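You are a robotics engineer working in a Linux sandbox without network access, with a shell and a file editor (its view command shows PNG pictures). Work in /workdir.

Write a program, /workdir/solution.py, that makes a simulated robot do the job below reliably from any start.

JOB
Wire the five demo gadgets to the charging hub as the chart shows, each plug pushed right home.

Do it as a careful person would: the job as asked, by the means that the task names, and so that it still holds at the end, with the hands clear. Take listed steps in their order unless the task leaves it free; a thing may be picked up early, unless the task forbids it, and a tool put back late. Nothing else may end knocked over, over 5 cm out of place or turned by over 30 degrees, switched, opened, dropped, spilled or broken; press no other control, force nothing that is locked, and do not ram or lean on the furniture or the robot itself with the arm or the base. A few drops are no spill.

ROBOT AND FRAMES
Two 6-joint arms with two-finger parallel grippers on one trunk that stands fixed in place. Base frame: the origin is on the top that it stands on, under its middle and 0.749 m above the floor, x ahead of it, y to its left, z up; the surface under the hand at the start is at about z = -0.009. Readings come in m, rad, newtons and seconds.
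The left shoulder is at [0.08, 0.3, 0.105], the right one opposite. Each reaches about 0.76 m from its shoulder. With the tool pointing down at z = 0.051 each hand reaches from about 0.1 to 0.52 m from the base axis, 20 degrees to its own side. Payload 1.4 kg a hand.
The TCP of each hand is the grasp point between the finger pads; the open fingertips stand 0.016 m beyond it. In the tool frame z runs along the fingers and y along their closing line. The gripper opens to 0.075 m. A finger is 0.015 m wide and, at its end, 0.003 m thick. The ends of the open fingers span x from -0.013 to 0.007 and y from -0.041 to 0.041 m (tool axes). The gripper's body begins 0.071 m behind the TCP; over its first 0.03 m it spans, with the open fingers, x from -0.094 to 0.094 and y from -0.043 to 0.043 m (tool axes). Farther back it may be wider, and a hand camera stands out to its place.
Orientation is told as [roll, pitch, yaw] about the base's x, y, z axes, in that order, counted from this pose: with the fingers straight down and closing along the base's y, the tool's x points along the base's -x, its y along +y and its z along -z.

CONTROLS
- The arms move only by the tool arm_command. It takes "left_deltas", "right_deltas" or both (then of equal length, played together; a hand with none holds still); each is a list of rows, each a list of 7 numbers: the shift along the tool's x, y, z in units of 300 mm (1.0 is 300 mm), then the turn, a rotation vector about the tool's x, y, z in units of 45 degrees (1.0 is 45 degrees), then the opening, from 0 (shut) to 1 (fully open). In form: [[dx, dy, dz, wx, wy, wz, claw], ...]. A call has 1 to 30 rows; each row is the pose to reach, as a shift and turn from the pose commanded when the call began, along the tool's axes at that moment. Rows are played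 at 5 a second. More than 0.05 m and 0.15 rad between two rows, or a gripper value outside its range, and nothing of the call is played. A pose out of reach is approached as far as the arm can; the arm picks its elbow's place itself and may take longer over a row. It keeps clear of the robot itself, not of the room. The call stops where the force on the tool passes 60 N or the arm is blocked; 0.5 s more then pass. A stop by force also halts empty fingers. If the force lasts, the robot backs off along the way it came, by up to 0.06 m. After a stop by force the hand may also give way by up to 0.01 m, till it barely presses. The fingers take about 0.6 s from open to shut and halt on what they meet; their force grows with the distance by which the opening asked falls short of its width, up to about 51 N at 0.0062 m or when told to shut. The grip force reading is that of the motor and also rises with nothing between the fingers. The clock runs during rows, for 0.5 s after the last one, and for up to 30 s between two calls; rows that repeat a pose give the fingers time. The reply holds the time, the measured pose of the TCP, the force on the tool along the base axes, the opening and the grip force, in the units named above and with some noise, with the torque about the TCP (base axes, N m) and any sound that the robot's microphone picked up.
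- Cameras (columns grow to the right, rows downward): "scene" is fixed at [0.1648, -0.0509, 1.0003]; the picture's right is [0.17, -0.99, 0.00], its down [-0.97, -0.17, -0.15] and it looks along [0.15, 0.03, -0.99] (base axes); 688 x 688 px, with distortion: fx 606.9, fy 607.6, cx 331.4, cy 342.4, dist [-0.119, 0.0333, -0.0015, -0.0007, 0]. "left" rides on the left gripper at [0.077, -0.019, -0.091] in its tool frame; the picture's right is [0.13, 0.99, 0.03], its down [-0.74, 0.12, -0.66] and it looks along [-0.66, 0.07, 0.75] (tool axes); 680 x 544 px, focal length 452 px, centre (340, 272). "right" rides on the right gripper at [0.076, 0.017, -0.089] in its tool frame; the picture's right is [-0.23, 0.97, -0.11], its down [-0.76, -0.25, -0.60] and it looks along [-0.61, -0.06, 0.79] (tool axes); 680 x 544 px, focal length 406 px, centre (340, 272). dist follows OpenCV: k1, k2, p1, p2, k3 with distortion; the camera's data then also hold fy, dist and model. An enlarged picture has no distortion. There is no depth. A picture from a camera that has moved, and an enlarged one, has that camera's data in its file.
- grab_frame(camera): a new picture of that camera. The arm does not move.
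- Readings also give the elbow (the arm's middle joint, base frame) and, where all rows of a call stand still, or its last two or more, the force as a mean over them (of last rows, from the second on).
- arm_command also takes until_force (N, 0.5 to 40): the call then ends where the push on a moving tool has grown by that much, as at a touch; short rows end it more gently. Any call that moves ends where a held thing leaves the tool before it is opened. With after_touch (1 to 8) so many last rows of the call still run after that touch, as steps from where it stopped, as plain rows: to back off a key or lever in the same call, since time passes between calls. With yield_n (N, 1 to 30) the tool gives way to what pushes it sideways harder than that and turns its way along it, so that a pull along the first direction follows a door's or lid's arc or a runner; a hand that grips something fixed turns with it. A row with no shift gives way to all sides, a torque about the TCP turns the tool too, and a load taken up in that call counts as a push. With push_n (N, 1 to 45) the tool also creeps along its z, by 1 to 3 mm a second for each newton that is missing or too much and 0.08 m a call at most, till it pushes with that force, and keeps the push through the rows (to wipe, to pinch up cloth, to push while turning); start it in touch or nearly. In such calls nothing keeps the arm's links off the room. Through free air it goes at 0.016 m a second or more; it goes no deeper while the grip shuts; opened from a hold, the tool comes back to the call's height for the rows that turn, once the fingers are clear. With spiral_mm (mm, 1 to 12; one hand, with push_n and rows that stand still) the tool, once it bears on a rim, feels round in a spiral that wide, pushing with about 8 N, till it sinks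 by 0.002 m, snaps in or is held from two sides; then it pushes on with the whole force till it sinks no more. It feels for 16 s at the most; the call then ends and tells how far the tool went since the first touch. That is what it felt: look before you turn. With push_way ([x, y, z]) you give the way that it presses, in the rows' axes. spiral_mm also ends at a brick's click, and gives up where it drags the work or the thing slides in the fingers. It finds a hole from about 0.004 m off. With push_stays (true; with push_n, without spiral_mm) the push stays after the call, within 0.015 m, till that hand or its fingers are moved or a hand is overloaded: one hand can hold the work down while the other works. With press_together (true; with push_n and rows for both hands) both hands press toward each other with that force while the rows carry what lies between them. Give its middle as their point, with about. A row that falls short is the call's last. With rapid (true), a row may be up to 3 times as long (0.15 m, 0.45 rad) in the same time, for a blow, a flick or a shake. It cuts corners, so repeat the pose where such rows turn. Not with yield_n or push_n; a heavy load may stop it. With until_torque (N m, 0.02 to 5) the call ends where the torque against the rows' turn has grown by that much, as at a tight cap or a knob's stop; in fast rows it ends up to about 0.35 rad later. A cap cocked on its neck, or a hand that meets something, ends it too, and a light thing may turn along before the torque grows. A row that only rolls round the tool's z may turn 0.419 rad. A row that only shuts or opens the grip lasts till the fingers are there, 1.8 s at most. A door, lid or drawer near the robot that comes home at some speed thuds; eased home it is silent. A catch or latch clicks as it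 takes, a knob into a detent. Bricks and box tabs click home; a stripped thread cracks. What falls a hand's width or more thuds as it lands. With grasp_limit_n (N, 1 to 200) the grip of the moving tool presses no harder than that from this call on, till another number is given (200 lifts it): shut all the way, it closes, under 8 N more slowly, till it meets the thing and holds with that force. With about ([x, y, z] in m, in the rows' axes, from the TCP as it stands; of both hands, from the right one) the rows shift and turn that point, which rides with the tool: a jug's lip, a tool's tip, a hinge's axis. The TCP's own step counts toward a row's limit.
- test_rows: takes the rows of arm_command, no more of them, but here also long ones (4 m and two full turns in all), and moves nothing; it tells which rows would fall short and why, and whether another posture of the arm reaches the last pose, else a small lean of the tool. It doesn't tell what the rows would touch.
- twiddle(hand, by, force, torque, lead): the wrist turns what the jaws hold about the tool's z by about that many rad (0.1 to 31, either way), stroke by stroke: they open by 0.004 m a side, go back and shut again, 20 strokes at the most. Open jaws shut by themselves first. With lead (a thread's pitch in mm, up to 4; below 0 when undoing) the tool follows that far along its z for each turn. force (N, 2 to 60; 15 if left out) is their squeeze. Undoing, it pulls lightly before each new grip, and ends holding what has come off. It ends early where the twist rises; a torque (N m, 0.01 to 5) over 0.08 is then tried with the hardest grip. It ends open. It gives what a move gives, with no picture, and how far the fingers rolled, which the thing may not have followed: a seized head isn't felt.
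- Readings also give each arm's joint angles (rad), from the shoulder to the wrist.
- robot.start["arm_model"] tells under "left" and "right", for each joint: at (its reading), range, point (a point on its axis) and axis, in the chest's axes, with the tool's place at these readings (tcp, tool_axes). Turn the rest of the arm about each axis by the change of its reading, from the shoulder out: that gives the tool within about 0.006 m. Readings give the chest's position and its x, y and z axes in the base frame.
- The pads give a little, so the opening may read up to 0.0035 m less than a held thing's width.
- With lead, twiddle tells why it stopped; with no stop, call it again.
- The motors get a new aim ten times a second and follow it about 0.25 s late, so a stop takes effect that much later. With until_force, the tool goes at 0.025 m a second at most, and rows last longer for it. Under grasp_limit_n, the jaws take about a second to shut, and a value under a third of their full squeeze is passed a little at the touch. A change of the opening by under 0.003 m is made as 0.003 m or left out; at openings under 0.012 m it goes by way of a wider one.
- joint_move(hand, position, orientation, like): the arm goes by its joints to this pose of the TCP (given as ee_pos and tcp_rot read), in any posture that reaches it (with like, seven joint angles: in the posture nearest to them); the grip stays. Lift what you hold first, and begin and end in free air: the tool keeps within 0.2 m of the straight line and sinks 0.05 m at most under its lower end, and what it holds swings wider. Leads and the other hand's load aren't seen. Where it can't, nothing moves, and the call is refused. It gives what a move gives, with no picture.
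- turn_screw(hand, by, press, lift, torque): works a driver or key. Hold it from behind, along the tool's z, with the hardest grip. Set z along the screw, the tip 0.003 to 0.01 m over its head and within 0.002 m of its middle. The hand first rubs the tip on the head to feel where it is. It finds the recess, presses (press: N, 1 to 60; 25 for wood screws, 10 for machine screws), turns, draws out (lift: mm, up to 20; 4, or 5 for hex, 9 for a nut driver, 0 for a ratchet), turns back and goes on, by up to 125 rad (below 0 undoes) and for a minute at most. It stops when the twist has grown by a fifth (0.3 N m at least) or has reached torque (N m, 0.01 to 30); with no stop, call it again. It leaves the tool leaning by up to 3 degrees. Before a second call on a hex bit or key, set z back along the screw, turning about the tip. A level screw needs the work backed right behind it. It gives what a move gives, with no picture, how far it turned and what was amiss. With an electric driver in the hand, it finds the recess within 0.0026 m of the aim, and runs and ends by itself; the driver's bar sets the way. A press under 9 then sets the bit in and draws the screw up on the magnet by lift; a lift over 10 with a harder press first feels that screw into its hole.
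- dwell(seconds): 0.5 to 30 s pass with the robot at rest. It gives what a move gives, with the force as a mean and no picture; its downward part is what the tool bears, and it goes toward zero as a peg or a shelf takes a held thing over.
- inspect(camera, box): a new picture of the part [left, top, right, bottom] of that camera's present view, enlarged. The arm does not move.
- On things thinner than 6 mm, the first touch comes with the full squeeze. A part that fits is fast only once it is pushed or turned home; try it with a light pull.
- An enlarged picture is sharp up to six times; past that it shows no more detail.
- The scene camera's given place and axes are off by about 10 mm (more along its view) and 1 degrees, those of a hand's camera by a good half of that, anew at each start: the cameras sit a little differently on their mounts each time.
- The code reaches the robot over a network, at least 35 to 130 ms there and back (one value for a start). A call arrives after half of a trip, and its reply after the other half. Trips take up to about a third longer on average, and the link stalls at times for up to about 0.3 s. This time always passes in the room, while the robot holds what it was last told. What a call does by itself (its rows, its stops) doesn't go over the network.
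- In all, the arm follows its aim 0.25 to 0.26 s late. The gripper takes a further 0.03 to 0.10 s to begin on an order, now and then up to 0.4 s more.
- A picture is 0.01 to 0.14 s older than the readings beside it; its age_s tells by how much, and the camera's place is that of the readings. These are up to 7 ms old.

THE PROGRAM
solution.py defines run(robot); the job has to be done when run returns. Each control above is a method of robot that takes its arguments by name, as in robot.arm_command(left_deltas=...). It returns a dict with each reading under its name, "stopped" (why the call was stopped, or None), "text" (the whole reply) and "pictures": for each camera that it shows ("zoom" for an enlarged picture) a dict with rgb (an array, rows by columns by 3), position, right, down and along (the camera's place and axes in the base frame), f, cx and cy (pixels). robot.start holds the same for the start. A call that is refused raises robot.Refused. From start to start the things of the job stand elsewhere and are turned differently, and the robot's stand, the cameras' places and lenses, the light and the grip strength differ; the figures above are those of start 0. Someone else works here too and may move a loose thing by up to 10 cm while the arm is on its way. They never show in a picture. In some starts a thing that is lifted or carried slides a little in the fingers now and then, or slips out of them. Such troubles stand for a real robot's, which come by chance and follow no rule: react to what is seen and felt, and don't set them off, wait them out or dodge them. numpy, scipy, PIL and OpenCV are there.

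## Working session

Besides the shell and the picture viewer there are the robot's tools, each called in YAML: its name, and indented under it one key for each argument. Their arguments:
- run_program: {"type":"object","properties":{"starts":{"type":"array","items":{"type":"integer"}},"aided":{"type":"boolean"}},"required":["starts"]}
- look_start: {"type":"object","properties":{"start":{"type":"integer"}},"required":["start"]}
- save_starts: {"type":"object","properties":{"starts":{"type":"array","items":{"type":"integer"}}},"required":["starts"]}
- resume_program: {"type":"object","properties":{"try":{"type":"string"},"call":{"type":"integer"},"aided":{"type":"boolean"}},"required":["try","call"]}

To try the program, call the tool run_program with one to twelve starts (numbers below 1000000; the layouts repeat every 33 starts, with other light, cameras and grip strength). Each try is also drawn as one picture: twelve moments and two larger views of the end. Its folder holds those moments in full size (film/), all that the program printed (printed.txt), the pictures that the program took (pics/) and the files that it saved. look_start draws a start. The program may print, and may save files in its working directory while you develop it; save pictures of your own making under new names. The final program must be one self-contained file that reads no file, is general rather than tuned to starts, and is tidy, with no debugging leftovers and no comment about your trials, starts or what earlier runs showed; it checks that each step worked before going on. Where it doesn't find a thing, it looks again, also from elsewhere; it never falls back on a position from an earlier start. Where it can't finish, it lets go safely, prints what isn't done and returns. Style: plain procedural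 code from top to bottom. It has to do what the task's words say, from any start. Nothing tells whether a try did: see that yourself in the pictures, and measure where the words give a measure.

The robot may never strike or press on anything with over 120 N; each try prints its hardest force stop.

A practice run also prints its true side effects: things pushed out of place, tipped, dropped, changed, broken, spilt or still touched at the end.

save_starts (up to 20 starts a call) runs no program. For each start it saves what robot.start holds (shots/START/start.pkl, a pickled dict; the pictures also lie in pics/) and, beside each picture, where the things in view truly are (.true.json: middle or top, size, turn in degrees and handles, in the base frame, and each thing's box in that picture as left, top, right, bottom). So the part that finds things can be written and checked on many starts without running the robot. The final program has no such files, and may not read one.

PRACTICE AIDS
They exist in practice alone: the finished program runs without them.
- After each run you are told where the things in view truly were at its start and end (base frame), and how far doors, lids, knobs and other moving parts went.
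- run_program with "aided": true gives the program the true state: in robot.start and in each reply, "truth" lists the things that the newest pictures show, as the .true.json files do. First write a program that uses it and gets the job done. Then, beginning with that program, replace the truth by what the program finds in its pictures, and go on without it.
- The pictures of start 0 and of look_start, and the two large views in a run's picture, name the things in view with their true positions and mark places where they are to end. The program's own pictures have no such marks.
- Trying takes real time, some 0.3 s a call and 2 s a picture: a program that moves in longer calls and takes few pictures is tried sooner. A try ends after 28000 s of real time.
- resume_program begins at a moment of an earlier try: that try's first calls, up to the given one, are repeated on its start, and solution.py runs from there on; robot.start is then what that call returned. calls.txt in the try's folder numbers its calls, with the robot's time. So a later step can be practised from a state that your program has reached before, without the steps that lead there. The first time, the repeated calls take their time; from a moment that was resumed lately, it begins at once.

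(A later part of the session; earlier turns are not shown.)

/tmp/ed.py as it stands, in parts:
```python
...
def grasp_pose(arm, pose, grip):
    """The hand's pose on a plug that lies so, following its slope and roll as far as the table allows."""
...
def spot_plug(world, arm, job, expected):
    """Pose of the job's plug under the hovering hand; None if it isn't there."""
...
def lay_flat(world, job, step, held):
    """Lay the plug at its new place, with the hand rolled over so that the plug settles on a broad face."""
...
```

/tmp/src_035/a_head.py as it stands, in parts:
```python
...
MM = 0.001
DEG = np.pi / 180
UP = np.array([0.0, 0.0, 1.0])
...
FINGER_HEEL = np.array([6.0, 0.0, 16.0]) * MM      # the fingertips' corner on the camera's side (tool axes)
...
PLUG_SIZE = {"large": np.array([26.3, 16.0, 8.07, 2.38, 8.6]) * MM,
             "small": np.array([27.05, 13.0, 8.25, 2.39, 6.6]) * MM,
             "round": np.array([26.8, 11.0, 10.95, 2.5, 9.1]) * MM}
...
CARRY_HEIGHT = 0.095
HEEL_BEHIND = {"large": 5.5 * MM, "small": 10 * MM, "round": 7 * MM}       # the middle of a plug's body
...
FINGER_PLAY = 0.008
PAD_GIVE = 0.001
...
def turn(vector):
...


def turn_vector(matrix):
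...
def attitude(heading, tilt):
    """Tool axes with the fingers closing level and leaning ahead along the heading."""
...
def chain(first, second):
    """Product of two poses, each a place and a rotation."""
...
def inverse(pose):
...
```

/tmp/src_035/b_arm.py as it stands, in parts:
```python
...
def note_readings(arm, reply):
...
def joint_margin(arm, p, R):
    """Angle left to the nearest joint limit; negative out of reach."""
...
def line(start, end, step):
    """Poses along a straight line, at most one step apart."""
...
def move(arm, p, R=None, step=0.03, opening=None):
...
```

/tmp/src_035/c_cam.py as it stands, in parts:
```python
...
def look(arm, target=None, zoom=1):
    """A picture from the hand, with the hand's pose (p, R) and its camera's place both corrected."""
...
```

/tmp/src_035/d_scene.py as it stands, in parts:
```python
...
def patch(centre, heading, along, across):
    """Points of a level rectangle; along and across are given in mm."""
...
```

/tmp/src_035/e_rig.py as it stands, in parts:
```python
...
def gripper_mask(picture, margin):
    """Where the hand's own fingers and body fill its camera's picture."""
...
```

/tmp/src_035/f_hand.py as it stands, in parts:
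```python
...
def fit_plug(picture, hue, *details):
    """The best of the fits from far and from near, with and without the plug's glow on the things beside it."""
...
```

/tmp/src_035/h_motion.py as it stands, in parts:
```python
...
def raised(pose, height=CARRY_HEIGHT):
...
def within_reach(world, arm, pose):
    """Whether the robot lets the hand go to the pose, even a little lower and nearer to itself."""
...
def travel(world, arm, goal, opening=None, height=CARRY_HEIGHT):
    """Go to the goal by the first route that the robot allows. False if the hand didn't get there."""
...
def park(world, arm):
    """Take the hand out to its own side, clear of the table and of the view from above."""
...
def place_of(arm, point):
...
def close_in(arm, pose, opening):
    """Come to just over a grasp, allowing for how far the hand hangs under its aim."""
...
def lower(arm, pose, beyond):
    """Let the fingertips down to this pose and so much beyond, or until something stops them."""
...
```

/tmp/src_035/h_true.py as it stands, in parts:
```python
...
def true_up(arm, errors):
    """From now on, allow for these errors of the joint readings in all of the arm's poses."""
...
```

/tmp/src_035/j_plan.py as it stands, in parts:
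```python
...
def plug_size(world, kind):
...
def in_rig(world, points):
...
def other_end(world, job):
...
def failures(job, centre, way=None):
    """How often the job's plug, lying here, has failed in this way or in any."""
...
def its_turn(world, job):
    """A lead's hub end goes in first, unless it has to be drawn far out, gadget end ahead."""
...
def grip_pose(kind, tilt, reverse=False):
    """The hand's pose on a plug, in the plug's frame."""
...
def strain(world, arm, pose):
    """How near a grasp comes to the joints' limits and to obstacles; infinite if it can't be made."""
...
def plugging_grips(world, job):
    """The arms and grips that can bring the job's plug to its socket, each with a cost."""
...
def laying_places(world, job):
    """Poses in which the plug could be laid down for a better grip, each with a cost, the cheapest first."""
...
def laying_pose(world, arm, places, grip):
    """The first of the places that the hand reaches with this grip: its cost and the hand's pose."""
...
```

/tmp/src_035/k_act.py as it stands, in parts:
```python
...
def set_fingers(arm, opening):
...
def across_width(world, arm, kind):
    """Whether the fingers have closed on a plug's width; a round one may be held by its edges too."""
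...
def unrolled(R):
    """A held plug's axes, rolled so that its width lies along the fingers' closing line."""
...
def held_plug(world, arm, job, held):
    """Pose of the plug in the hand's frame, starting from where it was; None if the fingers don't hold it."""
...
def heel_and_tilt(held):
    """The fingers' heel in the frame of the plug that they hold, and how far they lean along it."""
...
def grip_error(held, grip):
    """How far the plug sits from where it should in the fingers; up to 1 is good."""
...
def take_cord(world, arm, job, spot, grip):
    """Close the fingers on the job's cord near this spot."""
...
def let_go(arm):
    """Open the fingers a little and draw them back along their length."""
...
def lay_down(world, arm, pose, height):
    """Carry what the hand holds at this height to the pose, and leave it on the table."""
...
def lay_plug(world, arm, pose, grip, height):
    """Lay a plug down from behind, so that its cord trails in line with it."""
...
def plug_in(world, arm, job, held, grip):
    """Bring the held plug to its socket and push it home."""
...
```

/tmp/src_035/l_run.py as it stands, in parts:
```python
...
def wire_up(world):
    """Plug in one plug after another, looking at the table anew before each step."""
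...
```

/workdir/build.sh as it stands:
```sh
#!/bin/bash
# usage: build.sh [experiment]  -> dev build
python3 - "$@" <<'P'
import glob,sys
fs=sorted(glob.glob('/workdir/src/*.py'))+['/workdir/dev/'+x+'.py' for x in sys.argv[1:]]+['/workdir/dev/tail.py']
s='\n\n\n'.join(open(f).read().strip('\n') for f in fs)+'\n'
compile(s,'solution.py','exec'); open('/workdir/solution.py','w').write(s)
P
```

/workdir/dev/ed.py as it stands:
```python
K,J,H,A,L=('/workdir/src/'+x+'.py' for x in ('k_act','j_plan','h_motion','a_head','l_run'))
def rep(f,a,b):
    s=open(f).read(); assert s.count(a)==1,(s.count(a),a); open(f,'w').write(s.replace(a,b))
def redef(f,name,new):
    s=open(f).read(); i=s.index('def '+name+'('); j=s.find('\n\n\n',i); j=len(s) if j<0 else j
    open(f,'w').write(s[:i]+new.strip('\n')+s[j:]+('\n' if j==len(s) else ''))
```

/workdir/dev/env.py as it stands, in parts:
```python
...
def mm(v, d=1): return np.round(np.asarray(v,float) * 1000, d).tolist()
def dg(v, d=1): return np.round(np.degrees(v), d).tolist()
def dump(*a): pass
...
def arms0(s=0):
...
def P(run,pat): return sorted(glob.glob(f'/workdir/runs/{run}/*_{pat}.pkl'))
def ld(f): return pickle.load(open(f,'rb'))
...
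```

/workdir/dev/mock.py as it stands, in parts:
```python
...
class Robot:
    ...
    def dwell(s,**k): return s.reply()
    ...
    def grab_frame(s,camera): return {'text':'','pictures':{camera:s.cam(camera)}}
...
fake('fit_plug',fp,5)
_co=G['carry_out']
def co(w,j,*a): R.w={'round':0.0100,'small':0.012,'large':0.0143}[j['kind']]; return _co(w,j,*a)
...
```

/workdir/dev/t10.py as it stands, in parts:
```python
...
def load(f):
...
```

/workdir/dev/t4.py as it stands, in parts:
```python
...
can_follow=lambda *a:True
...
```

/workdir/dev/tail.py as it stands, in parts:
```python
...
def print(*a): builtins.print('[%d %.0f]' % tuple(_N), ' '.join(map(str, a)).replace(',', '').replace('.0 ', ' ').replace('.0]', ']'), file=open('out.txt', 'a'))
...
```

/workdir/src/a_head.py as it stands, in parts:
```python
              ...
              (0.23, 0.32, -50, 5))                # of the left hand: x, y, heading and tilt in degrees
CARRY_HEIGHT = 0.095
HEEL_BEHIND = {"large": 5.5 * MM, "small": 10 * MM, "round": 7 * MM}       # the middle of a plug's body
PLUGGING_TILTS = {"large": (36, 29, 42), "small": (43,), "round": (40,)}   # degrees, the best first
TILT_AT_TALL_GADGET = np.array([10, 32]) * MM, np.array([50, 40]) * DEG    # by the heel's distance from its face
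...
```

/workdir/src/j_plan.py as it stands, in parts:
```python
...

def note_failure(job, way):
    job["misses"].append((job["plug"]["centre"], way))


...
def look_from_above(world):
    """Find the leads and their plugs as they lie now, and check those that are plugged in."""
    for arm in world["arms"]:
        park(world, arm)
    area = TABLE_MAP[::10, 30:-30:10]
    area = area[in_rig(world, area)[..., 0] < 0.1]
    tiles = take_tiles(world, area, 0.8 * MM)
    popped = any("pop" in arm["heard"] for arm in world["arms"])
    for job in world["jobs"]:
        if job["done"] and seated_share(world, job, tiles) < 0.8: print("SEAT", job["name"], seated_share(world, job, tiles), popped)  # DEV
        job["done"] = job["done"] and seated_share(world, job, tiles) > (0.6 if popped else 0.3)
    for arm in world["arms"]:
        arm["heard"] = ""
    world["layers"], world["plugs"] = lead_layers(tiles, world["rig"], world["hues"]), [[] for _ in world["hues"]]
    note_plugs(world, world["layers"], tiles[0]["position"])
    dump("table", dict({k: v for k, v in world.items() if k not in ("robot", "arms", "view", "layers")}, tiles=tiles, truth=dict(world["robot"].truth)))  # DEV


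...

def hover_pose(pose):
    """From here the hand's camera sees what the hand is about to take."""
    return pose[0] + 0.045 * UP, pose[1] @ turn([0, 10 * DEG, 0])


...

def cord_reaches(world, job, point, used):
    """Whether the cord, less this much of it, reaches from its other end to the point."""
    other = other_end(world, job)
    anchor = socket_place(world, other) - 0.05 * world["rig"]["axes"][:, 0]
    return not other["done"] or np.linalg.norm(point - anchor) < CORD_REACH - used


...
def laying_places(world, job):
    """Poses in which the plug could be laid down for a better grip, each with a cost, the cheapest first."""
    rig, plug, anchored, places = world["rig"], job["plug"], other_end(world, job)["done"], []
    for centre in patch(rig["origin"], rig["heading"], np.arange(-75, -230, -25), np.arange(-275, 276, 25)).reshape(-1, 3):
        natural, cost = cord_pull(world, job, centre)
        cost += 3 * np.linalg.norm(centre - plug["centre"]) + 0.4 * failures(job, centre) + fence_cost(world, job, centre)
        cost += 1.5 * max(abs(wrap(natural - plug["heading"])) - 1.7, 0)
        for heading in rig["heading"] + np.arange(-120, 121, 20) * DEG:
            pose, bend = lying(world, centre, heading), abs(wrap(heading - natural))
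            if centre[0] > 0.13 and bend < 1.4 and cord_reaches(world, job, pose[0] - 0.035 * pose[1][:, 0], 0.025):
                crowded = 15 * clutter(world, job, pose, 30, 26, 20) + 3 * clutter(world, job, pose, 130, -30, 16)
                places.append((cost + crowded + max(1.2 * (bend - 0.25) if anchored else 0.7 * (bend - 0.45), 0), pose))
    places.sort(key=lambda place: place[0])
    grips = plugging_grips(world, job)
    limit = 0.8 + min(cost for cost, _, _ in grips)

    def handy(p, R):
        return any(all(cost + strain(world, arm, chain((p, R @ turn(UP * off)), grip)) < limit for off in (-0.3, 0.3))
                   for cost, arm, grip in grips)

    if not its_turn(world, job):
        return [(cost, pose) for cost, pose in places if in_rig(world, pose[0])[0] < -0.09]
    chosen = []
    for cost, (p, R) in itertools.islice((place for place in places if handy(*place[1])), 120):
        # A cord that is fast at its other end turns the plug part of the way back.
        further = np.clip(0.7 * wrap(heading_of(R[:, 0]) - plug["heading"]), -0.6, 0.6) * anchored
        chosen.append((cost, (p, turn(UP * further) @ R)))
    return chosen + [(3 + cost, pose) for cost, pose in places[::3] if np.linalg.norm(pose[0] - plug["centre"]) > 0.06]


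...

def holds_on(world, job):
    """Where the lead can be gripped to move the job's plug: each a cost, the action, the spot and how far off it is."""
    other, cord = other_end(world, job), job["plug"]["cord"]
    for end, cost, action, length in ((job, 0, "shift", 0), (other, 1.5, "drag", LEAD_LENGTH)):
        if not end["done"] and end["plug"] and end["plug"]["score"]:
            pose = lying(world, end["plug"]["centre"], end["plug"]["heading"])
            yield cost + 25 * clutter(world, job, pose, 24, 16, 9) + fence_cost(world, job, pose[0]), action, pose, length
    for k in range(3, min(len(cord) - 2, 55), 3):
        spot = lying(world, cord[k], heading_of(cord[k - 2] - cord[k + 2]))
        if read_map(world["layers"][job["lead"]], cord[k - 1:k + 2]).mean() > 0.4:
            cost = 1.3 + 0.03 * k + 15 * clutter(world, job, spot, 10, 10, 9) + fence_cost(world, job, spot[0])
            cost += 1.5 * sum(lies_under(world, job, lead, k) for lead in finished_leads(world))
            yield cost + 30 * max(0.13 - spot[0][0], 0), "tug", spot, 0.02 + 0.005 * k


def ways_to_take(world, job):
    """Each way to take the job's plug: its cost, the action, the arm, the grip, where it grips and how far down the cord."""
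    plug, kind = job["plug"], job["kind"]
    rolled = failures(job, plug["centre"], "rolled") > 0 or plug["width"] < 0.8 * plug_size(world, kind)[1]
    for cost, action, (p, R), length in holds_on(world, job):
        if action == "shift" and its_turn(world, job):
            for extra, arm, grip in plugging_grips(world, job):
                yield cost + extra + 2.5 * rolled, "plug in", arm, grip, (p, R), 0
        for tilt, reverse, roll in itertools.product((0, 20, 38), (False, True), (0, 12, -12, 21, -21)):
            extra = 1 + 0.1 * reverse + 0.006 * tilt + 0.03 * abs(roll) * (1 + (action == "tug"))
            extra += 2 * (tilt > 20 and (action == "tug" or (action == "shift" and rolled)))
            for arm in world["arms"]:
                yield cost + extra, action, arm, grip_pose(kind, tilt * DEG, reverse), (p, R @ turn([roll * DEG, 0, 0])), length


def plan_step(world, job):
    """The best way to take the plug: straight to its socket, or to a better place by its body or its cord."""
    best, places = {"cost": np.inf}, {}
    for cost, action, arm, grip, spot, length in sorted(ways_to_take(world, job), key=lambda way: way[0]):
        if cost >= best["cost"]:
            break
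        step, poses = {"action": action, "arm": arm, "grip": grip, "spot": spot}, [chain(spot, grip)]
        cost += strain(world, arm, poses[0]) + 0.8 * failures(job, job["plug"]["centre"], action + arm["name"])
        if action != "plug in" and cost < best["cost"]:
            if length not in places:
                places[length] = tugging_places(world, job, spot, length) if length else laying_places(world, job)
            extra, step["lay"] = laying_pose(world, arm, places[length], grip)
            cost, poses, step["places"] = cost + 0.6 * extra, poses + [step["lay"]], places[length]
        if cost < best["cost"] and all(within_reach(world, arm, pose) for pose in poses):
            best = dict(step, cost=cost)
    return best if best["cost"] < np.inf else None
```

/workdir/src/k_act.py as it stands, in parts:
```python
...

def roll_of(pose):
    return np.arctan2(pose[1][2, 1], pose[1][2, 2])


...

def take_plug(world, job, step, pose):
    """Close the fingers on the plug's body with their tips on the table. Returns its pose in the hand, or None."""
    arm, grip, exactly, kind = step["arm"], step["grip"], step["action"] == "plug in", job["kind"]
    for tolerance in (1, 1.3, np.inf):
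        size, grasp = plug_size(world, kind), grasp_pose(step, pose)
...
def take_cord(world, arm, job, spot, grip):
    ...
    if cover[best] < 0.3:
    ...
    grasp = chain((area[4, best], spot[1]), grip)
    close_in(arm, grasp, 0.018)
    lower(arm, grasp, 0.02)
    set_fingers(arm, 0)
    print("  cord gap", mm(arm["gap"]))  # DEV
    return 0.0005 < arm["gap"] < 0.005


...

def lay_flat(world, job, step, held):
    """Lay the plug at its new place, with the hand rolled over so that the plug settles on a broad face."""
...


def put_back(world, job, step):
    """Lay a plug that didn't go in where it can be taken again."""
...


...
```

```bash
cd /workdir && sed -n 1,200p src/i_survey.py; grep -n "def look" -A22 src/c_cam.py
```

```text
# ---------------------------------------------------------------- taking stock

def calibrate_hand(world, arm):
    """Find where the fingertips really are in the hand camera's view."""
    pictures = []
    for x, y in ((0.19, 0.14), (0.19, 0.08), (0.22, 0.18), (0.16, 0.12), (0.15, 0.06), (0.2, 0.22)):
        travel(world, arm, (np.array([x, y * arm["side"], 0.11]), attitude(-90 * DEG * arm["side"], 5 * DEG)), 0.04)
        pictures.append(look(arm, place_of(arm, FINGER_HEEL), 1.8))
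        dump("fingers", pictures[-1])  # DEV
        shift = fingertip_offset(pictures[-2:], arm["gap"]) if len(pictures) > 1 else None
        if shift is not None:
            arm["camera shift"] = shift
            return True
    return False


def take_lean(arm, rig):
    """Correct the hand's attitude by the rig's edges, and return the picture of them."""
    arm["lean"] = np.eye(3)
    picture = look(arm)
    arm["leans"].append(picture["R"].T @ lean_of_hand(picture, rig))
    arm["lean"] = turn(np.median(arm["leans"], 0))
    rotation = picture["R"] @ arm["lean"] @ picture["R"].T
    print("  lean", dg(picture["R"] @ arm["leans"][-1]), dg(turn_vector(rotation)))  # DEV
    return moved(picture, (picture["p"] - rotation @ picture["p"], rotation))


def face_rig(world, arm, place, tilt):
    """Go to about this place in the rig's frame, looking into the sockets."""
    rig = world["rig"]
    for aside in np.arange(0, 0.2, 0.01) * arm["side"]:
        pose = chain((rig["origin"], rig["axes"]), (np.add(place, [0, aside, 0]), attitude(-aside / 0.25, tilt)))
        if joint_margin(arm, *pose) > 0.15:
            break
    travel(world, arm, pose, 0.04)


def inspect_gadget(arm, rig, expected):
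    """Place and kind of the socket near the expected place, and the name under it; None if there is none."""
    picture = look(arm, expected - 0.012 * UP, 2.8)
    found = {kind: find_socket(picture, rig, kind, 1, expected, 0.016) for kind in ("small", "round")}
    kind = max(found, key=lambda kind: found[kind][1])
    socket = on_face(rig, picture["position"], found[kind][0], expected)
    name = read_label(picture, rig, socket)
    print("  gadget", kind, [round(float(found[k][1]), 2) for k in found], mm((found[kind][0] - expected) @ rig["axes"][:, 0]), mm((socket - expected) @ rig["axes"])[1:], name is not None)  # DEV
    dump("gadget", (picture, rig, expected))  # DEV
    if found[kind][1] < 0.65 or name is None:
        return None
    scale = np.linalg.norm(socket - picture["position"]) / np.linalg.norm(found[kind][0] - picture["position"])
    return {"socket": socket, "kind": kind, "scale": scale, "names": [name]}


def survey(world, arm, attempt):
    """Find the hub as this arm reckons places, and the three gadgets on its side."""
    rig, side = world["rig"], int(arm["side"])
    face_rig(world, arm, [-0.085 + 0.01 * attempt, (0.04 + 0.02 * attempt) * side, 0.105], 33 * DEG)
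    port, score = find_ports(take_lean(arm, rig), rig)
    print("ports", arm["name"], mm((port - UP * PORT_HEIGHT - rig["origin"]) @ rig["axes"]), round(score, 2))  # DEV
    if score < 0.5:
        return False
    face_rig(world, arm, [-0.07, (GADGET_SOCKET[1] - 0.015 * attempt) * side, 0.125], 48 * DEG)
    take_lean(arm, rig)
    for miscount in (0, 1, -1):
        origin = port + rig["axes"] @ [0, miscount * rig["pitch"], -PORT_HEIGHT]
        for k in (side, 2 * side, 0):
            gadget = inspect_gadget(arm, rig, origin + rig["axes"] @ (GADGET_SOCKET * [1, k, 1]))
            if gadget is None:
                break
            names = gadget["names"] + world["gadgets"].get(k, {}).get("names", [])
            world["gadgets"][k] = dict(gadget, socket=(gadget["socket"] - origin) @ rig["axes"], names=names)
        else:
            arm["origin"] = origin
            return True
    return False


def chart_pictures(world):
    """One picture of the chart after another: from above, then from the hands."""
    rig, view = world["rig"], world["view"]
    middle = rig["origin"] + rig["axes"] @ CHART
    for zoom in (1.4, 1.05):
        yield enlarge(world["robot"], "scene", view, project(view, middle), zoom)
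    for x, aside, tilt in ((0.25, -0.04, 68), (0.22, -0.08, 60), (0.2, 0, 75), (0.2, -0.04, 52)):
        for arm in world["arms"]:
            p = np.array([x, 0.16 * arm["side"], 0.3])
            travel(world, arm, (p, attitude(heading_of(middle + [0, aside, 0] - p), tilt * DEG)), FULL_OPENING)
            picture = look(arm)
            print("chart by hand", arm["name"])  # DEV
            park(world, arm)
            yield picture


def find_chart(world):
    """The hue of each row's lead, and the gadget whose label bears the name beside it; None if it can't be read."""
    gadgets, likeness = list(world["gadgets"].values()), -1
    for picture in chart_pictures(world):
        for chart in filter(None, (read_chart(picture, world["rig"], palest) for palest in (0.3, 0.4, 0.5, 0.22))):
            seen = [[np.max(np.dot(gadget["names"], name)) for gadget in gadgets] for name in chart[1]]
            likeness = np.maximum(likeness, seen)
            rows, chosen = optimize.linear_sum_assignment(-likeness)
            print("names", np.round(chart[0]), [list(world["gadgets"])[k] for k in chosen], np.round(likeness[rows, chosen], 2), round(np.sort(likeness.ravel())[-6], 2))  # DEV
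            if np.sort(likeness[rows, chosen])[1] > 0.55:
                return chart[0], [gadgets[k] for k in chosen]
    return None


def list_jobs(rig, gadgets):
    """One job for each plug: its lead, the kind of plug and its socket in the rig's frame."""
    jobs = []
    for row, gadget in enumerate(gadgets):
        port = np.array([0, (2 - row) * rig["pitch"], PORT_HEIGHT])
        for end, kind, socket in (("hub", "large", port), ("gadget", gadget["kind"], gadget["socket"])):
            jobs.append({"name": f"the {end} end of lead {row + 1}", "lead": row, "kind": kind,
                         "socket": socket, "plug": None, "done": False, "turns": 0, "rollings": 0, "misses": []})
    return jobs


def locate_hub(world):
    """Find the hub from above. Returns the pictures that show it, or None."""
    for pixel_size in (0.7 * MM, 0.5 * MM):
        tiles = take_tiles(world, TABLE_MAP[60:480:10, 150:-150:10], pixel_size)
        rig = find_hub(tiles)
        if rig:
            world["rig"] = rig
            return tiles
    return None


def take_stock(world):
    """Find the hub, the gadgets and what the chart asks for. Returns what could not be found, if anything."""
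    for arm in world["arms"]:
        move(arm, np.array([0.25, arm["p"][1], 0.17]), attitude(0, 15 * DEG))
        park(world, arm)
    tiles, views = locate_hub(world), []
    if not tiles:
        return "the hub"
    for arm in world["arms"]:
        if not calibrate_hand(world, arm):
            return f"the {arm['name']} hand's fingertips"
        views.append((arm, table_views(world, arm)))
    rig = world["rig"]
    errors, correction = joint_errors(rig, tiles, views)
    for arm, own in zip(world["arms"], errors):
        true_up(arm, own)
    world["view's error"], tiles = correction, [moved(tile, correction) for tile in tiles]
    rig.update(find_hub(tiles) or {})
    print("rig", mm(rig["origin"]), dg(rig["heading"]), mm(rig["pitch"], 2))  # DEV
    note_scale(world, "large", rig["pitch"] / PORT_PITCH, 0.008)
    for first in (0, 1):
        for arm in world["arms"]:
            if not any(survey(world, arm, attempt) for attempt in range(first, 4)):
                return "the sockets"
            park(world, arm)
        chart = find_chart(world)
        if chart:
            break
    else:
        return "the chart"
    for gadget in world["gadgets"].values():
        note_scale(world, gadget["kind"], gadget["scale"], 0.025)
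    world["hues"] = lead_hues(tiles, rig, chart[0])
    world["table"] = rig["origin"][2] = np.mean([arm["origin"][2] for arm in world["arms"]])
    world["jobs"] = list_jobs(rig, chart[1])
    return None
49:def look(arm, target=None, zoom=1):
50-    """A picture from the hand, with the hand's pose (p, R) and its camera's place both corrected."""
51-    robot, name, mount = arm["robot"], arm["name"], arm["camera"]
52-    correction = arm["lean"] @ arm["camera shift"], arm["lean"]
53-    if target is None:
54-        picture = robot.grab_frame(camera=name)["pictures"][name]
55-    else:
56-        view = moved(mount, chain((arm["p"], arm["R"]), correction))
57-        picture = enlarge(robot, name, view, project(view, target), zoom)
58-    tool = chain((picture["position"], camera_axes(picture)), inverse((mount["position"], camera_axes(mount))))
59-    p, R = offset_pose(arm, tool, arm["errors"])
60-    picture = moved(moved(picture, inverse(tool)), chain((p, R), correction))
61-    return dict(picture, p=p, R=R @ arm["lean"], gap=arm["gap"])
62-
63-
64-def take_tiles(world, points, pixel_size):
65-    """Enlarged pictures from above that together cover the points at about that size of pixel."""
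66-    view = moved(world["view"], world["view's error"])
67-    size = np.array(view["rgb"].shape[1::-1])
68-    points = points.reshape(-1, 3)
69-    zoom = np.clip(np.median((points - view["position"]) @ view["along"]) / view["f"] / pixel_size, 1.05, 6)
70-    left = project(view, points)
71-    left = left[((left > 0) & (left < size)).all(1)]
```

```bash
cd /workdir && cat > /tmp/e.py <<'E'
exec(open('/workdir/dev/ed.py').read())
rep(J,'''def note_failure(job, way):''','''def other_arm(world, arm):
    return next(other for other in world["arms"] if other is not arm)


def note_failure(job, way):''')
rep(J,'''def hover_pose(pose):''','''def nose_grip(kind, reverse):
    """The hand's pose on the front of a plug that stands on edge, with the rest of its body left for the other hand."""
    R = attitude(np.pi * reverse, 40 * DEG * reverse)
    return np.array([(0.0275 if reverse else 0.0155) - HEEL_BEHIND[kind], 0, -PLUG_SIZE[kind][1] / 2]) - R @ FINGER_HEEL, R


def hover_pose(pose):''')
rep(J,'''def cord_reaches(world, job, point, used):''','''def on_edge(world, job):
    """Whether the plug stands on a narrow side, by its width from above and by what the hands have found."""
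    plug = job["plug"]
    narrow = plug["width"] < 0.8 * plug_size(world, job["kind"])[1]
    return job["kind"] != "round" and failures(job, plug["centre"], "on edge") + narrow > failures(job, plug["centre"], "flat")


def lifting_grips(world, job):
    """The plugging grips or, for a plug on edge, those of the other hand, which will hand it over."""
    grips = plugging_grips(world, job)
    if not on_edge(world, job):
        return grips
    givers = [other_arm(world, arm) for arm in world["arms"] if any(arm is taker for _, taker, _ in grips)]
    return [(0.3 * reverse, arm, nose_grip(job["kind"], reverse)) for arm in givers for reverse in (False, True)]


def cord_reaches(world, job, point, used):''')
rep(J,'''    grips = plugging_grips(world, job)
    limit =''','''    grips = lifting_grips(world, job)
    limit =''')
rep(J,'''def holds_on(world, job):''','''def meeting(world, job, giver, grip):
    """The other hand's step of taking the plug from the giver, who holds it flat in the air; None if they can't meet."""
    rig, side, taker, steps = world["rig"], giver["side"], other_arm(world, giver), []
    taking = next(each for _, arm, each in plugging_grips(world, job) if arm is taker)
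    centres = patch(rig["origin"] + MEETING_HEIGHT * UP, rig["heading"], [-80, -120, -160], np.arange(-150, 151, 50))
    for centre, heading, roll in itertools.product(centres.reshape(-1, 3), (0, 25, 50, 75), (0, 15)):
        spot = centre, turn(UP * side * heading * DEG) @ turn([side * roll * DEG, 0, 0])
        offer = chain((centre, spot[1] @ turn([-side * 90 * DEG, 0, 0])), grip)
        cost = strain(world, giver, offer) + strain(world, taker, chain(spot, taking))
        if cost < np.inf and cord_reaches(world, job, centre - 0.035 * spot[1][:, 0], 0):
            steps.append({"action": "take over", "arm": taker, "grip": taking, "spot": spot, "offer": offer,
                          "cost": cost + 2 * np.linalg.norm(centre - job["plug"]["centre"]) - 0.01 * roll})
    steps.sort(key=lambda step: step["cost"])
    return next((step for step in steps[:8] if within_reach(world, giver, step["offer"])
                 and within_reach(world, taker, chain(step["spot"], taking))), None)


def holds_on(world, job):''')
redef(J,'ways_to_take','''
def ways_to_take(world, job):
    """Each way to take the job's plug: its cost, the action, the arm, the grip, where it grips and how far down the cord."""
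    for cost, action, (p, R), length in holds_on(world, job):
        if action == "shift" and its_turn(world, job):
            for extra, arm, grip in lifting_grips(world, job):
                yield cost + extra, "hand over" if on_edge(world, job) else "plug in", arm, grip, (p, R), 0
        kind = other_end(world, job)["kind"] if action == "drag" else job["kind"]
        for tilt, reverse, roll in itertools.product((0, 20, 38), (False, True), (0, 12, -12, 21, -21)):
            # Rolled over, the hand may close with one finger above a cord or a wide plug.
            extra = 1 + 0.1 * reverse + 0.006 * tilt + 0.03 * abs(roll) + 2.5 * (abs(roll) > 12 and kind == "large")
            extra += (2 * (tilt > 20) + 0.07 * abs(roll)) * (action == "tug")
            for arm in world["arms"]:
                yield cost + extra, action, arm, grip_pose(kind, tilt * DEG, reverse), (p, R @ turn([roll * DEG, 0, 0])), length
''')
rep(J,'''        if action != "plug in" and cost < best["cost"]:
''','''        if action == "hand over" and cost < best["cost"]:
            step["next"] = meeting(world, job, arm, grip)
            cost += 0 if step["next"] else np.inf
        elif action != "plug in" and cost < best["cost"]:
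''')
rep(A,'''CARRY_HEIGHT = 0.095
''','''CARRY_HEIGHT = 0.095
MEETING_HEIGHT = 0.13
''')
rep(J,'''tiles=tiles, truth=''','''tiles=tiles, hands=[{k: v for k, v in a.items() if k not in ("robot", "camera")} for a in world["arms"]], truth=''')
rep('/workdir/src/i_survey.py','"rollings": 0, ','')
redef(K,'take_plug','''
def close_on_plug(world, job, step, pose):
    """Find the plug anew from just above it, and close the fingers on it. Returns its pose in the hand, or None."""
    arm, size, grasp = step["arm"], plug_size(world, job["kind"]), grasp_pose(step, pose)
    way = line(arm["aim"], grasp, 0.02) + [(grasp[0] - 0.008 * UP, grasp[1]), raised(grasp)]
    if min(joint_margin(arm, *each) for each in way) < 0.02 or not can_follow(arm, way):
        print("  out of reach")  # DEV
        note_failure(job, step["action"] + arm["name"])
        return None
    close_in(arm, grasp, size[1] + FINGER_PLAY)
    picture = look(arm, pose[0], 2.6)
    spread = np.r_[0.006, 0.006, 0.006, np.array([6, 3, 4]) * DEG]
    before = pose  # DEV
    *pose, agreement = fit_plug(picture, world["hues"][job["lead"]], size, pose, pose, spread, gripper_mask(picture, 0.001))
    print("  refit", mm((pose[0] - before[0]) @ before[1]), dg(turn_vector(before[1].T @ pose[1])), agreement); dump("refit", (picture, world["hues"][job["lead"]], size, before))  # DEV
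    grasp = grasp_pose(step, pose)
    if agreement < 0.2 or joint_margin(arm, *grasp) < 0.02:
        return None
    lower(arm, grasp, -0.001 if step["action"] == "take over" else 0.0015)
    pinch(arm, size[1])
    return chain(inverse(grasp), pose)


def take_plug(world, job, step, pose):
    """Take the plug by its body, again if it is to be plugged in and sits badly. Returns its pose in the hand, or None."""
    arm, action, kind = step["arm"], step["action"], job["kind"]
    for tolerance in (1, 1.3, np.inf):
        held = close_on_plug(world, job, step, pose)
        if held is None:
            return None
        hand, size = (arm["p"], arm["R"]), plug_size(world, kind)
        if action in ("shift", "drag", "hand over"):
            if (0.0008 if action == "hand over" else 0.0055) < arm["gap"] < size[1] + 0.003:
                if not across_width(world, arm, kind): print("  gap odd", mm(arm["gap"]), dg(roll_of(pose)))  # DEV
                return held
        elif across_width(world, arm, kind):
            if action == "plug in":
                move(arm, hand[0] + 0.03 * UP, step=0.012)
            held = held[0], unrolled(held[1])
            seen = held_plug(world, arm, job, held)
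            if seen:
                arm["overreach"] += 0.5 * np.clip(heel_and_tilt(seen)[0][0] + HEEL_BEHIND[kind], -0.005, 0.005)
            if not seen or grip_error(seen, step["grip"]) < tolerance:
                return (seen or held) if across_width(world, arm, kind) else None
            if action == "plug in":
                lower(arm, hand, -0.001)
            pose = chain((arm["p"], arm["R"]), seen)
        elif action == "plug in" and abs(arm["gap"] + PAD_GIVE - size[2]) < 0.001:
            print("  gap edge")  # DEV
            note_failure(job, "on edge")
            return None
        if not across_width(world, arm, kind): print("  gap", mm(arm["gap"])); dump("badgap", look(arm, place_of(arm, FINGER_HEEL), 2.5))  # DEV
        set_fingers(arm, size[1] + FINGER_PLAY)
    return None
''')
rep(K,'''def roll_of(pose):''','''def pinch(arm, width):
    """Close the fingers on a thing so wide. A rolled hand rests on one finger, and gets time to sink as they close."""
    if abs(arm["aim"][1][2, 1]) > 0.1:
        set_fingers(arm, width + 0.002)
    set_fingers(arm, 0)


def roll_of(pose):''')
rep(K,'''    close_in(arm, grasp, 0.018)
    lower(arm, grasp, 0.02)
    set_fingers(arm, 0)
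''','''    close_in(arm, grasp, 0.018)
    lower(arm, grasp, 0.02)
    pinch(arm, 0.005)
''')
s=open(K).read(); i=s.index('def lay_flat('); j=s.index('def put_back('); open(K,'w').write(s[:i]+s[j:])
redef(K,'carry_out','''
# ---------------------------------------------------------------- one step

def pick_up(world, job, step):
    """Take hold at the planned spot. Returns the plug's pose in the hand or whether the cord is held."""
    arm, action = step["arm"], step["action"]
    arm["lean"] = np.eye(3)
    if not travel(world, arm, hover_pose(chain(step["spot"], step["grip"])), 0.03):
        return None
    if action == "tug":
        return take_cord(world, arm, job, step["spot"], step["grip"])
    end = other_end(world, job) if action == "drag" else job
    pose = spot_plug(world, arm, end, step["spot"])
    if action == "take over":
        return pose and take_plug(world, job, step, pose)
    standing = pose and end["kind"] != "round" and abs(roll_of(pose)) > 38 * DEG
    if pose is None or (end is job and its_turn(world, job) and standing != on_edge(world, job)):
        note_failure(end, "not there" if pose is None else "on edge" if standing else "flat")
        return None
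    return take_plug(world, end, step, pose)


def hand_over(world, job, step):
    """Pass the plug to the other hand and return its pose there, or lay it down again and return None."""
    giver, taker = step["arm"], step["next"]["arm"]
    if giver["gap"] < 0.01 and travel(world, giver, step["next"]["offer"]):
        held = pick_up(world, job, step["next"])
        print("  handed", bool(held))  # DEV
        empty = giver if held else taker
        let_go(empty)
        move(empty, empty["aim"][0] - 0.04 * empty["aim"][1][:, 2])
        park(world, empty)
        if held:
            return held
    put_back(world, job, giver, step["grip"], step["spot"])
    return None


def carry_out(world, job, step):
    """Do one planned step, and note where it failed."""
    arm, grip, action = step["arm"], step["grip"], step["action"]
    note_failure(job, action + arm["name"])
    held = pick_up(world, job, step)
    if not held:
        return let_go(arm)
    job["misses"] = [miss for miss in job["misses"] if miss[1] not in ("on edge", "flat")]
    if action in ("tug", "drag"):
        return lay_down(world, arm, step["lay"], 0.035)
    if action == "shift":
        return lay_plug(world, arm, step["lay"], grip, 0.055)
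    if action == "hand over":
        arm, grip, held = step["next"]["arm"], step["next"]["grip"], hand_over(world, job, step)
    if held and grip_error(held, grip) < 1.6 and plug_in(world, arm, job, held, grip):
        job["done"] = True
        let_go(arm)
    elif held and arm["gap"] > 0.005:
        put_back(world, job, arm, grip, step["spot"])
    elif held and arm["gap"] > 0.0005:
        move(arm, arm["p"] - world["rig"]["axes"][:, 0] * max(in_rig(world, arm["p"])[0] + 0.1, 0), step=0.02)
        let_go(arm)
''')
redef(K,'put_back','''
def put_back(world, job, arm, grip, spot):
    """Lay a plug that didn't go in where it can be taken again, or else at the spot that it came from."""
    pose = laying_pose(world, arm, laying_places(world, job), grip)[1]
    lay_plug(world, arm, pose if pose and within_reach(world, arm, pose) else chain(spot, grip), grip, CARRY_HEIGHT)
''')
rep(J,'''cost, poses, step["places"] = cost + 0.6 * extra, poses + [step["lay"]], places[length]''','''cost, poses = cost + 0.6 * extra, poses + [step["lay"]]''')
E
python3 /tmp/e.py
cat > dev/res.py <<'E'
"""res.py DURATION RUN n [n...] RUN n : make dev/xres.py holding the world at these table dumps; prints the calls to resume from"""
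exec(open('/workdir/dev/env.py').read())
import re,base64,zlib
def plain(x):
    if isinstance(x,np.ndarray): return {'__a':x.tolist()}
    if isinstance(x,np.generic): return x.item()
    if isinstance(x,dict): return {plain(k):plain(v) for k,v in x.items()}
    if isinstance(x,(list,tuple)): return type(x)(plain(v) for v in x)
    return x
S=[]
for a in sys.argv[2:]:
    if 'start' in a: run=a; continue
    f=[f for f in P(run,'table') if int(f.split('/')[-1][:4])<=int(a)][-1]; w=ld(f); n=int(f.split('/')[-1][:4])
    log=open(f'/workdir/runs/{run}/out.txt').read(); nums=lambda s:np.array(s.split(),float)
    s=int(run.split('start')[1]); arms=arms0(s%33)
    if s>32:
        for x in arms: x['camera']=w['hands'][x['name']=='right']['mount']
    if 'hands' in w:
        for x,h in zip(arms,w['hands']): x.update(h)
    else:
        err=nums(re.search(r'calibration \[(.*?)\]',log).group(1)).reshape(2,7)*DEG; o=nums(re.search(r' rig \[(.*?)\]',log).group(1))*MM
        tips=re.findall(r'tips .* \[([-\d. ]+)\]\n',log)
        for k,x in enumerate(arms):
            true_up(x,err[k]); x['camera shift']=nums(tips[-2+k] if len(tips)==2 else tips[-k])*MM
            x['origin']=o+w['rig']['axes']@nums(re.findall(r'ports %s \[(.*?)\]'%x['name'],log)[-1])*MM
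            x['aim']=np.array([0.17,0.5*x['side'],0.15]),attitude(0.5*x['side'],0.2); x['opening']=0.03
    for x in arms: x.pop('robot'); x['camera']={k:v for k,v in x['camera'].items() if k!='rgb'}
    for k in ('tiles','truth','gadgets','plugs','hands'): w.pop(k,None)
    t=min((abs(int(c)-n),int(t)) for c,t in re.findall(r'^\[(\d+) (\d+)\] ORDER',log,re.M))[1]
    w['arms']=arms; S.append((t,plain(w))); print(run,'call',n,'t',t)
open('/workdir/dev/xres.py','w').write('''
import base64, zlib
_S = %r
def _back(x):
    if isinstance(x, dict): return np.array(x['__a']) if '__a' in x else {k: _back(v) for k, v in x.items()}
    return type(x)(_back(v) for v in x) if isinstance(x, (list, tuple)) else x
def run(robot):
    global LIMIT
    reply = robot.dwell(seconds=0.5)
    world = _back(min(pickle.loads(zlib.decompress(base64.b64decode(_S))), key=lambda s: abs(s[0] - reply['t']))[1])
    LIMIT = reply['t'] + %s
    world.update(robot=robot, view=robot.grab_frame(camera='scene')['pictures']['scene'])
    for arm in world['arms']:
        arm['robot'] = robot; arm['camera']['rgb'] = np.zeros((544, 680, 3), np.uint8); note_readings(arm, reply)
    for job in world['jobs']:
        job['turns'] = min(job['turns'], 1); job['misses'] = []
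    wire_up(world)
''' % (base64.b64encode(zlib.compress(pickle.dumps(S))).decode(),sys.argv[1]))
E
python3 - <<'E'
exec(open('/workdir/dev/ed.py').read())
rep(J,'''hands=[{k: v for k, v in a.items() if k not in ("robot", "camera")} for a in world["arms"]]''','''hands=[dict({k: v for k, v in a.items() if k not in ("robot", "camera")}, mount=dict(a["camera"], rgb=None)) for a in world["arms"]]''')
E
python3 - <<'E'
import pickle
for s in (0,2,5,24,32):
    d=pickle.load(open(f'/workdir/shots/{s}/start.pkl','rb')); print(s,{k:v['rgb'].shape for k,v in d['pictures'].items()})
E
grep "JOB green" runs/035_start24/out.txt | tail -7 | cut -c1-150; python3 dev/t4.py 035_start2 382 533 035_start5 403 035_start32 1285
```

```text
0 {'scene': (688, 688, 3), 'right': (544, 680, 3), 'left': (544, 680, 3)}
2 {'scene': (688, 688, 3), 'right': (544, 680, 3), 'left': (544, 680, 3)}
5 {'scene': (688, 688, 3), 'right': (544, 680, 3), 'left': (544, 680, 3)}
24 {'scene': (688, 688, 3), 'right': (544, 680, 3), 'left': (544, 680, 3)}
32 {'scene': (688, 688, 3), 'right': (544, 680, 3), 'left': (544, 680, 3)}
[943 1083] JOB green large turn 8 ([326 -116] -70 10.8 1.34) truth ([330 -119 0] -46 73) ('shift' 'right' 22.57 [0 0 0] ([266 -202] -70.0))
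[1102 1263] JOB green large turn 9 ([256 -80] 159 11.2 1.39) truth ([256 -79 4] -166 66) ('tug' 'left' 3.07 [0 -20 0] ([293 69] -64.0))
[1131 1295] JOB green large turn 10 ([300 -34] -115 8.7 1.4) truth ([300 -31 -1] 65 90) ('shift' 'right' 1.28 [31 -0 177] ([299 -34] 110.0))
[1163 1328] JOB green large turn 11 ([195 -11] -143 10.2 1.47) truth ([194 -9 0] 60 100) ('shift' 'left' 1.18 [0 -20 0] ([202 -7] -130.0))
[1197 1368] JOB green large turn 12 ([236 -17] -126 10 1.45) truth ([236 -15 0] 80 100) ('shift' 'left' 1.18 [0 -20 0] ([250 -15] -110.0))
[1228 1404] JOB green large turn 13 ([160 -22] -105 10.5 1.47) truth ([159 -20 0] 97 100) ('shift' 'left' 1.15 [0 -20 0] ([170 -26] -90.0))
[1256 1440] JOB green round turn 0 ([119 -45] -98 10.3 1.51) truth ([117 -42 -4] 82 91) ('plug in' 'left' 0.74 [0 -40 0] None)
2 382 rl 4.5< gr 1.9<b bs -1.7<g ps 5.5< => b ('shift', 'right', 2.45, 0.0) 1.2
2 533 rl 4.5< gr 2.7<b bs 1.7<g ps 4.5< => b ('plug in', 'right', 0.86, 0.0) 0.2
TIGHT ROUTE [29.2, 31.2, 31.2, 33.2, 33.2]
5 403 yl 5.8<p rl 10.8<bp bs 2.7<yp ps 4.7< => b ('hand over', 'right', 0.99, 0.0) 0.6
32 1285 rl 1.2< rs 3.8< => r ('plug in', 'right', 0.88, 0.0) 0.2
```

```bash
cd /workdir && python3 dev/res.py 130 035_start2 533 035_start5 403 035_start32 1285 035_start24 1163 && ./build.sh xres && for x in "2 533" "5 403" "32 1285" "24 1163"; do set -- $x; awk -v n=$2 '$1+0>=n-12 && $1+0<=n' runs/035_start$1/calls.txt | cut -c1-50 | tr '\n' ';'; echo; done
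```

```text
035_start2 call 531 t 588
035_start5 call 400 t 450
035_start32 call 1279 t 1423
035_start24 call 1157 t 1328
521 577.0 s inspect;522 578.0 s test_rows;523 578.3 s test_rows;524 582.9 s arm_command;525 582.9 s inspect;526 583.5 s test_rows;527 587.9 s arm_command;528 588.0 s inspect;529 588.1 s inspect;530 588.2 s inspect;531 588.3 s inspect;532 589.8 s test_rows;533 590.0 s test_rows;
391 436.7 s test_rows;392 436.9 s test_rows;393 437.2 s test_rows;394 437.4 s test_rows;395 443.2 s arm_command;396 443.2 s inspect;397 444.3 s test_rows;398 449.9 s arm_command;399 449.9 s inspect;400 450.0 s inspect;401 451.5 s test_rows;402 451.8 s test_rows;403 452.0 s test_rows;
1273 1418.4 s arm_command;1274 1418.4 s inspect;1275 1419.1 s test_rows;1276 1423.1 s arm_command;1277 1423.1 s inspect;1278 1423.2 s inspect;1279 1423.3 s inspect;1280 1425.7 s test_rows;1281 1425.9 s test_rows;1282 1426.2 s test_rows;1283 1426.4 s test_rows;1284 1426.6 s test_rows;1285 1426.9 s test_rows;
1151 1320.1 s arm_command;1152 1321.5 s arm_command;1153 1322.9 s arm_command;1154 1323.1 s test_rows;1155 1328.1 s arm_command;1156 1328.2 s inspect;1157 1328.3 s inspect;1158 1330.3 s test_rows;1159 1330.6 s test_rows;1160 1330.9 s test_rows;1161 1331.1 s test_rows;1162 1331.4 s test_rows;1163 1331.7 s test_rows;
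```

resume_program:
  try: "035_start2"
  call: 527
  aided: true

```text
start 2: the program ran to its end; ended at 789 s after 145 calls; force stops 0; side effects: none; picture: runs/036_start2/film.png
truly, at the start (base frame, m): yellow lead middle [0.332, -0.041, -0.004]; yellow large plug middle [0.357, 0.099, -0.003], turned 26.0 degrees; yellow round plug middle [0.23, -0.163, -0.002], turned 160.0 degrees; red lead middle [0.149, -0.093, -0.005]; red large plug middle [0.138, 0.067, -0.003], turned 24.0 degrees; red small plug middle [0.175, -0.239, -0.003], turned -124.0 degrees; green lead middle [0.317, -0.11, -0.003]; green large plug middle [0.342, 0.02, -0.003], turned 16.0 degrees; green round plug middle [0.284, -0.263, -0.002], turned 177.0 degrees; blue lead middle [0.349, -0.198, -0.005]; blue large plug middle [0.271, -0.052, -0.003], turned 33.0 degrees; blue small plug middle [0.371, -0.363, -0.003], turned 177.0 degrees; purple lead middle [0.192, -0.019, -0.003]; purple large plug middle [0.292, 0.113, -0.003], turned -45.0 degrees; purple small plug middle [0.17, -0.175, -0.003], turned -166.0 degrees; wiring chart middle [0.62, -0.149, 0.206], turned -97.0 degrees
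truly, at the end (base frame, m): yellow lead middle [0.363, -0.066, 0.018]; yellow large plug middle [0.378, -0.043, 0.011], turned -96.0 degrees; yellow round plug middle [0.441, -0.027, 0.059], turned -94.0 degrees; red lead middle [0.137, -0.089, -0.005]; red large plug middle [0.139, 0.081, -0.003], turned 1.0 degrees; red small plug middle [0.175, -0.242, -0.003], turned -130.0 degrees; green lead middle [0.256, -0.146, 0.006]; green large plug middle [0.37, -0.124, 0.011], turned -95.0 degrees; green round plug middle [0.227, -0.27, -0.002], turned 21.0 degrees; blue lead middle [0.335, -0.127, 0.033]; blue large plug middle [0.366, -0.165, 0.012], turned -97.0 degrees; blue small plug middle [0.429, -0.129, 0.059], turned 82.0 degrees; purple lead middle [0.187, -0.01, -0.005]; purple large plug middle [0.293, 0.116, -0.003], turned -50.0 degrees; purple small plug middle [0.162, -0.166, -0.003], turned -167.0 degrees; front cover middle [0.26, -0.56, 0.002], turned -96.0 degrees
```

resume_program:
  try: "035_start5"
  call: 398
  aided: true

```text
start 5: the program ran to its end; ended at 593 s after 137 calls; force stops 0; side effects: none; picture: runs/037_start5/film.png
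truly, at the start (base frame, m): yellow lead middle [0.268, -0.056, 0.004]; yellow large plug middle [0.216, 0.082, 0.004], turned 27.0 degrees; yellow round plug middle [0.31, -0.218, 0.003], turned -170.0 degrees; red lead middle [0.162, -0.19, 0.001]; red large plug middle [0.138, -0.037, 0.002], turned -16.0 degrees; red small plug middle [0.255, -0.312, 0.004], turned -125.0 degrees; green lead middle [0.271, -0.129, 0.001]; green large plug middle [0.18, 0.009, 0.002], turned 46.0 degrees; green round plug middle [0.311, -0.294, 0.003], turned -173.0 degrees; blue lead middle [0.245, -0.13, 0.004]; blue large plug middle [0.21, 0.019, 0.002], turned 29.0 degrees; blue small plug middle [0.164, -0.251, 0.002], turned 114.0 degrees; purple lead middle [0.251, -0.084, 0.002]; purple large plug middle [0.305, 0.058, 0.004], turned -56.0 degrees; purple small plug middle [0.226, -0.251, 0.002], turned 173.0 degrees; wiring chart middle [0.541, -0.195, 0.207], turned -92.0 degrees
truly, at the end (base frame, m): yellow lead middle [0.181, 0.116, 0.004]; yellow large plug middle [0.166, 0.251, 0.004], turned -18.0 degrees; yellow round plug middle [0.247, -0.037, 0.003], turned -161.0 degrees; red lead middle [0.16, -0.191, 0.001]; red large plug middle [0.132, -0.036, 0.002], turned -12.0 degrees; red small plug middle [0.253, -0.313, 0.004], turned -122.0 degrees; green lead middle [0.26, -0.151, 0.024]; green large plug middle [0.311, -0.073, 0.016], turned -91.0 degrees; green round plug middle [0.367, -0.179, 0.064], turned -91.0 degrees; blue lead middle [0.26, -0.097, 0.021]; blue large plug middle [0.31, -0.114, 0.017], turned -93.0 degrees; blue small plug middle [0.37, -0.075, 0.063], turned -91.0 degrees; purple lead middle [0.175, 0.018, 0.004]; purple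 large plug middle [0.179, 0.168, 0.004], turned -39.0 degrees; purple small plug middle [0.205, -0.148, 0.002], turned -175.0 degrees; front cover middle [0.205, -0.51, 0.007], turned -114.0 degrees
```

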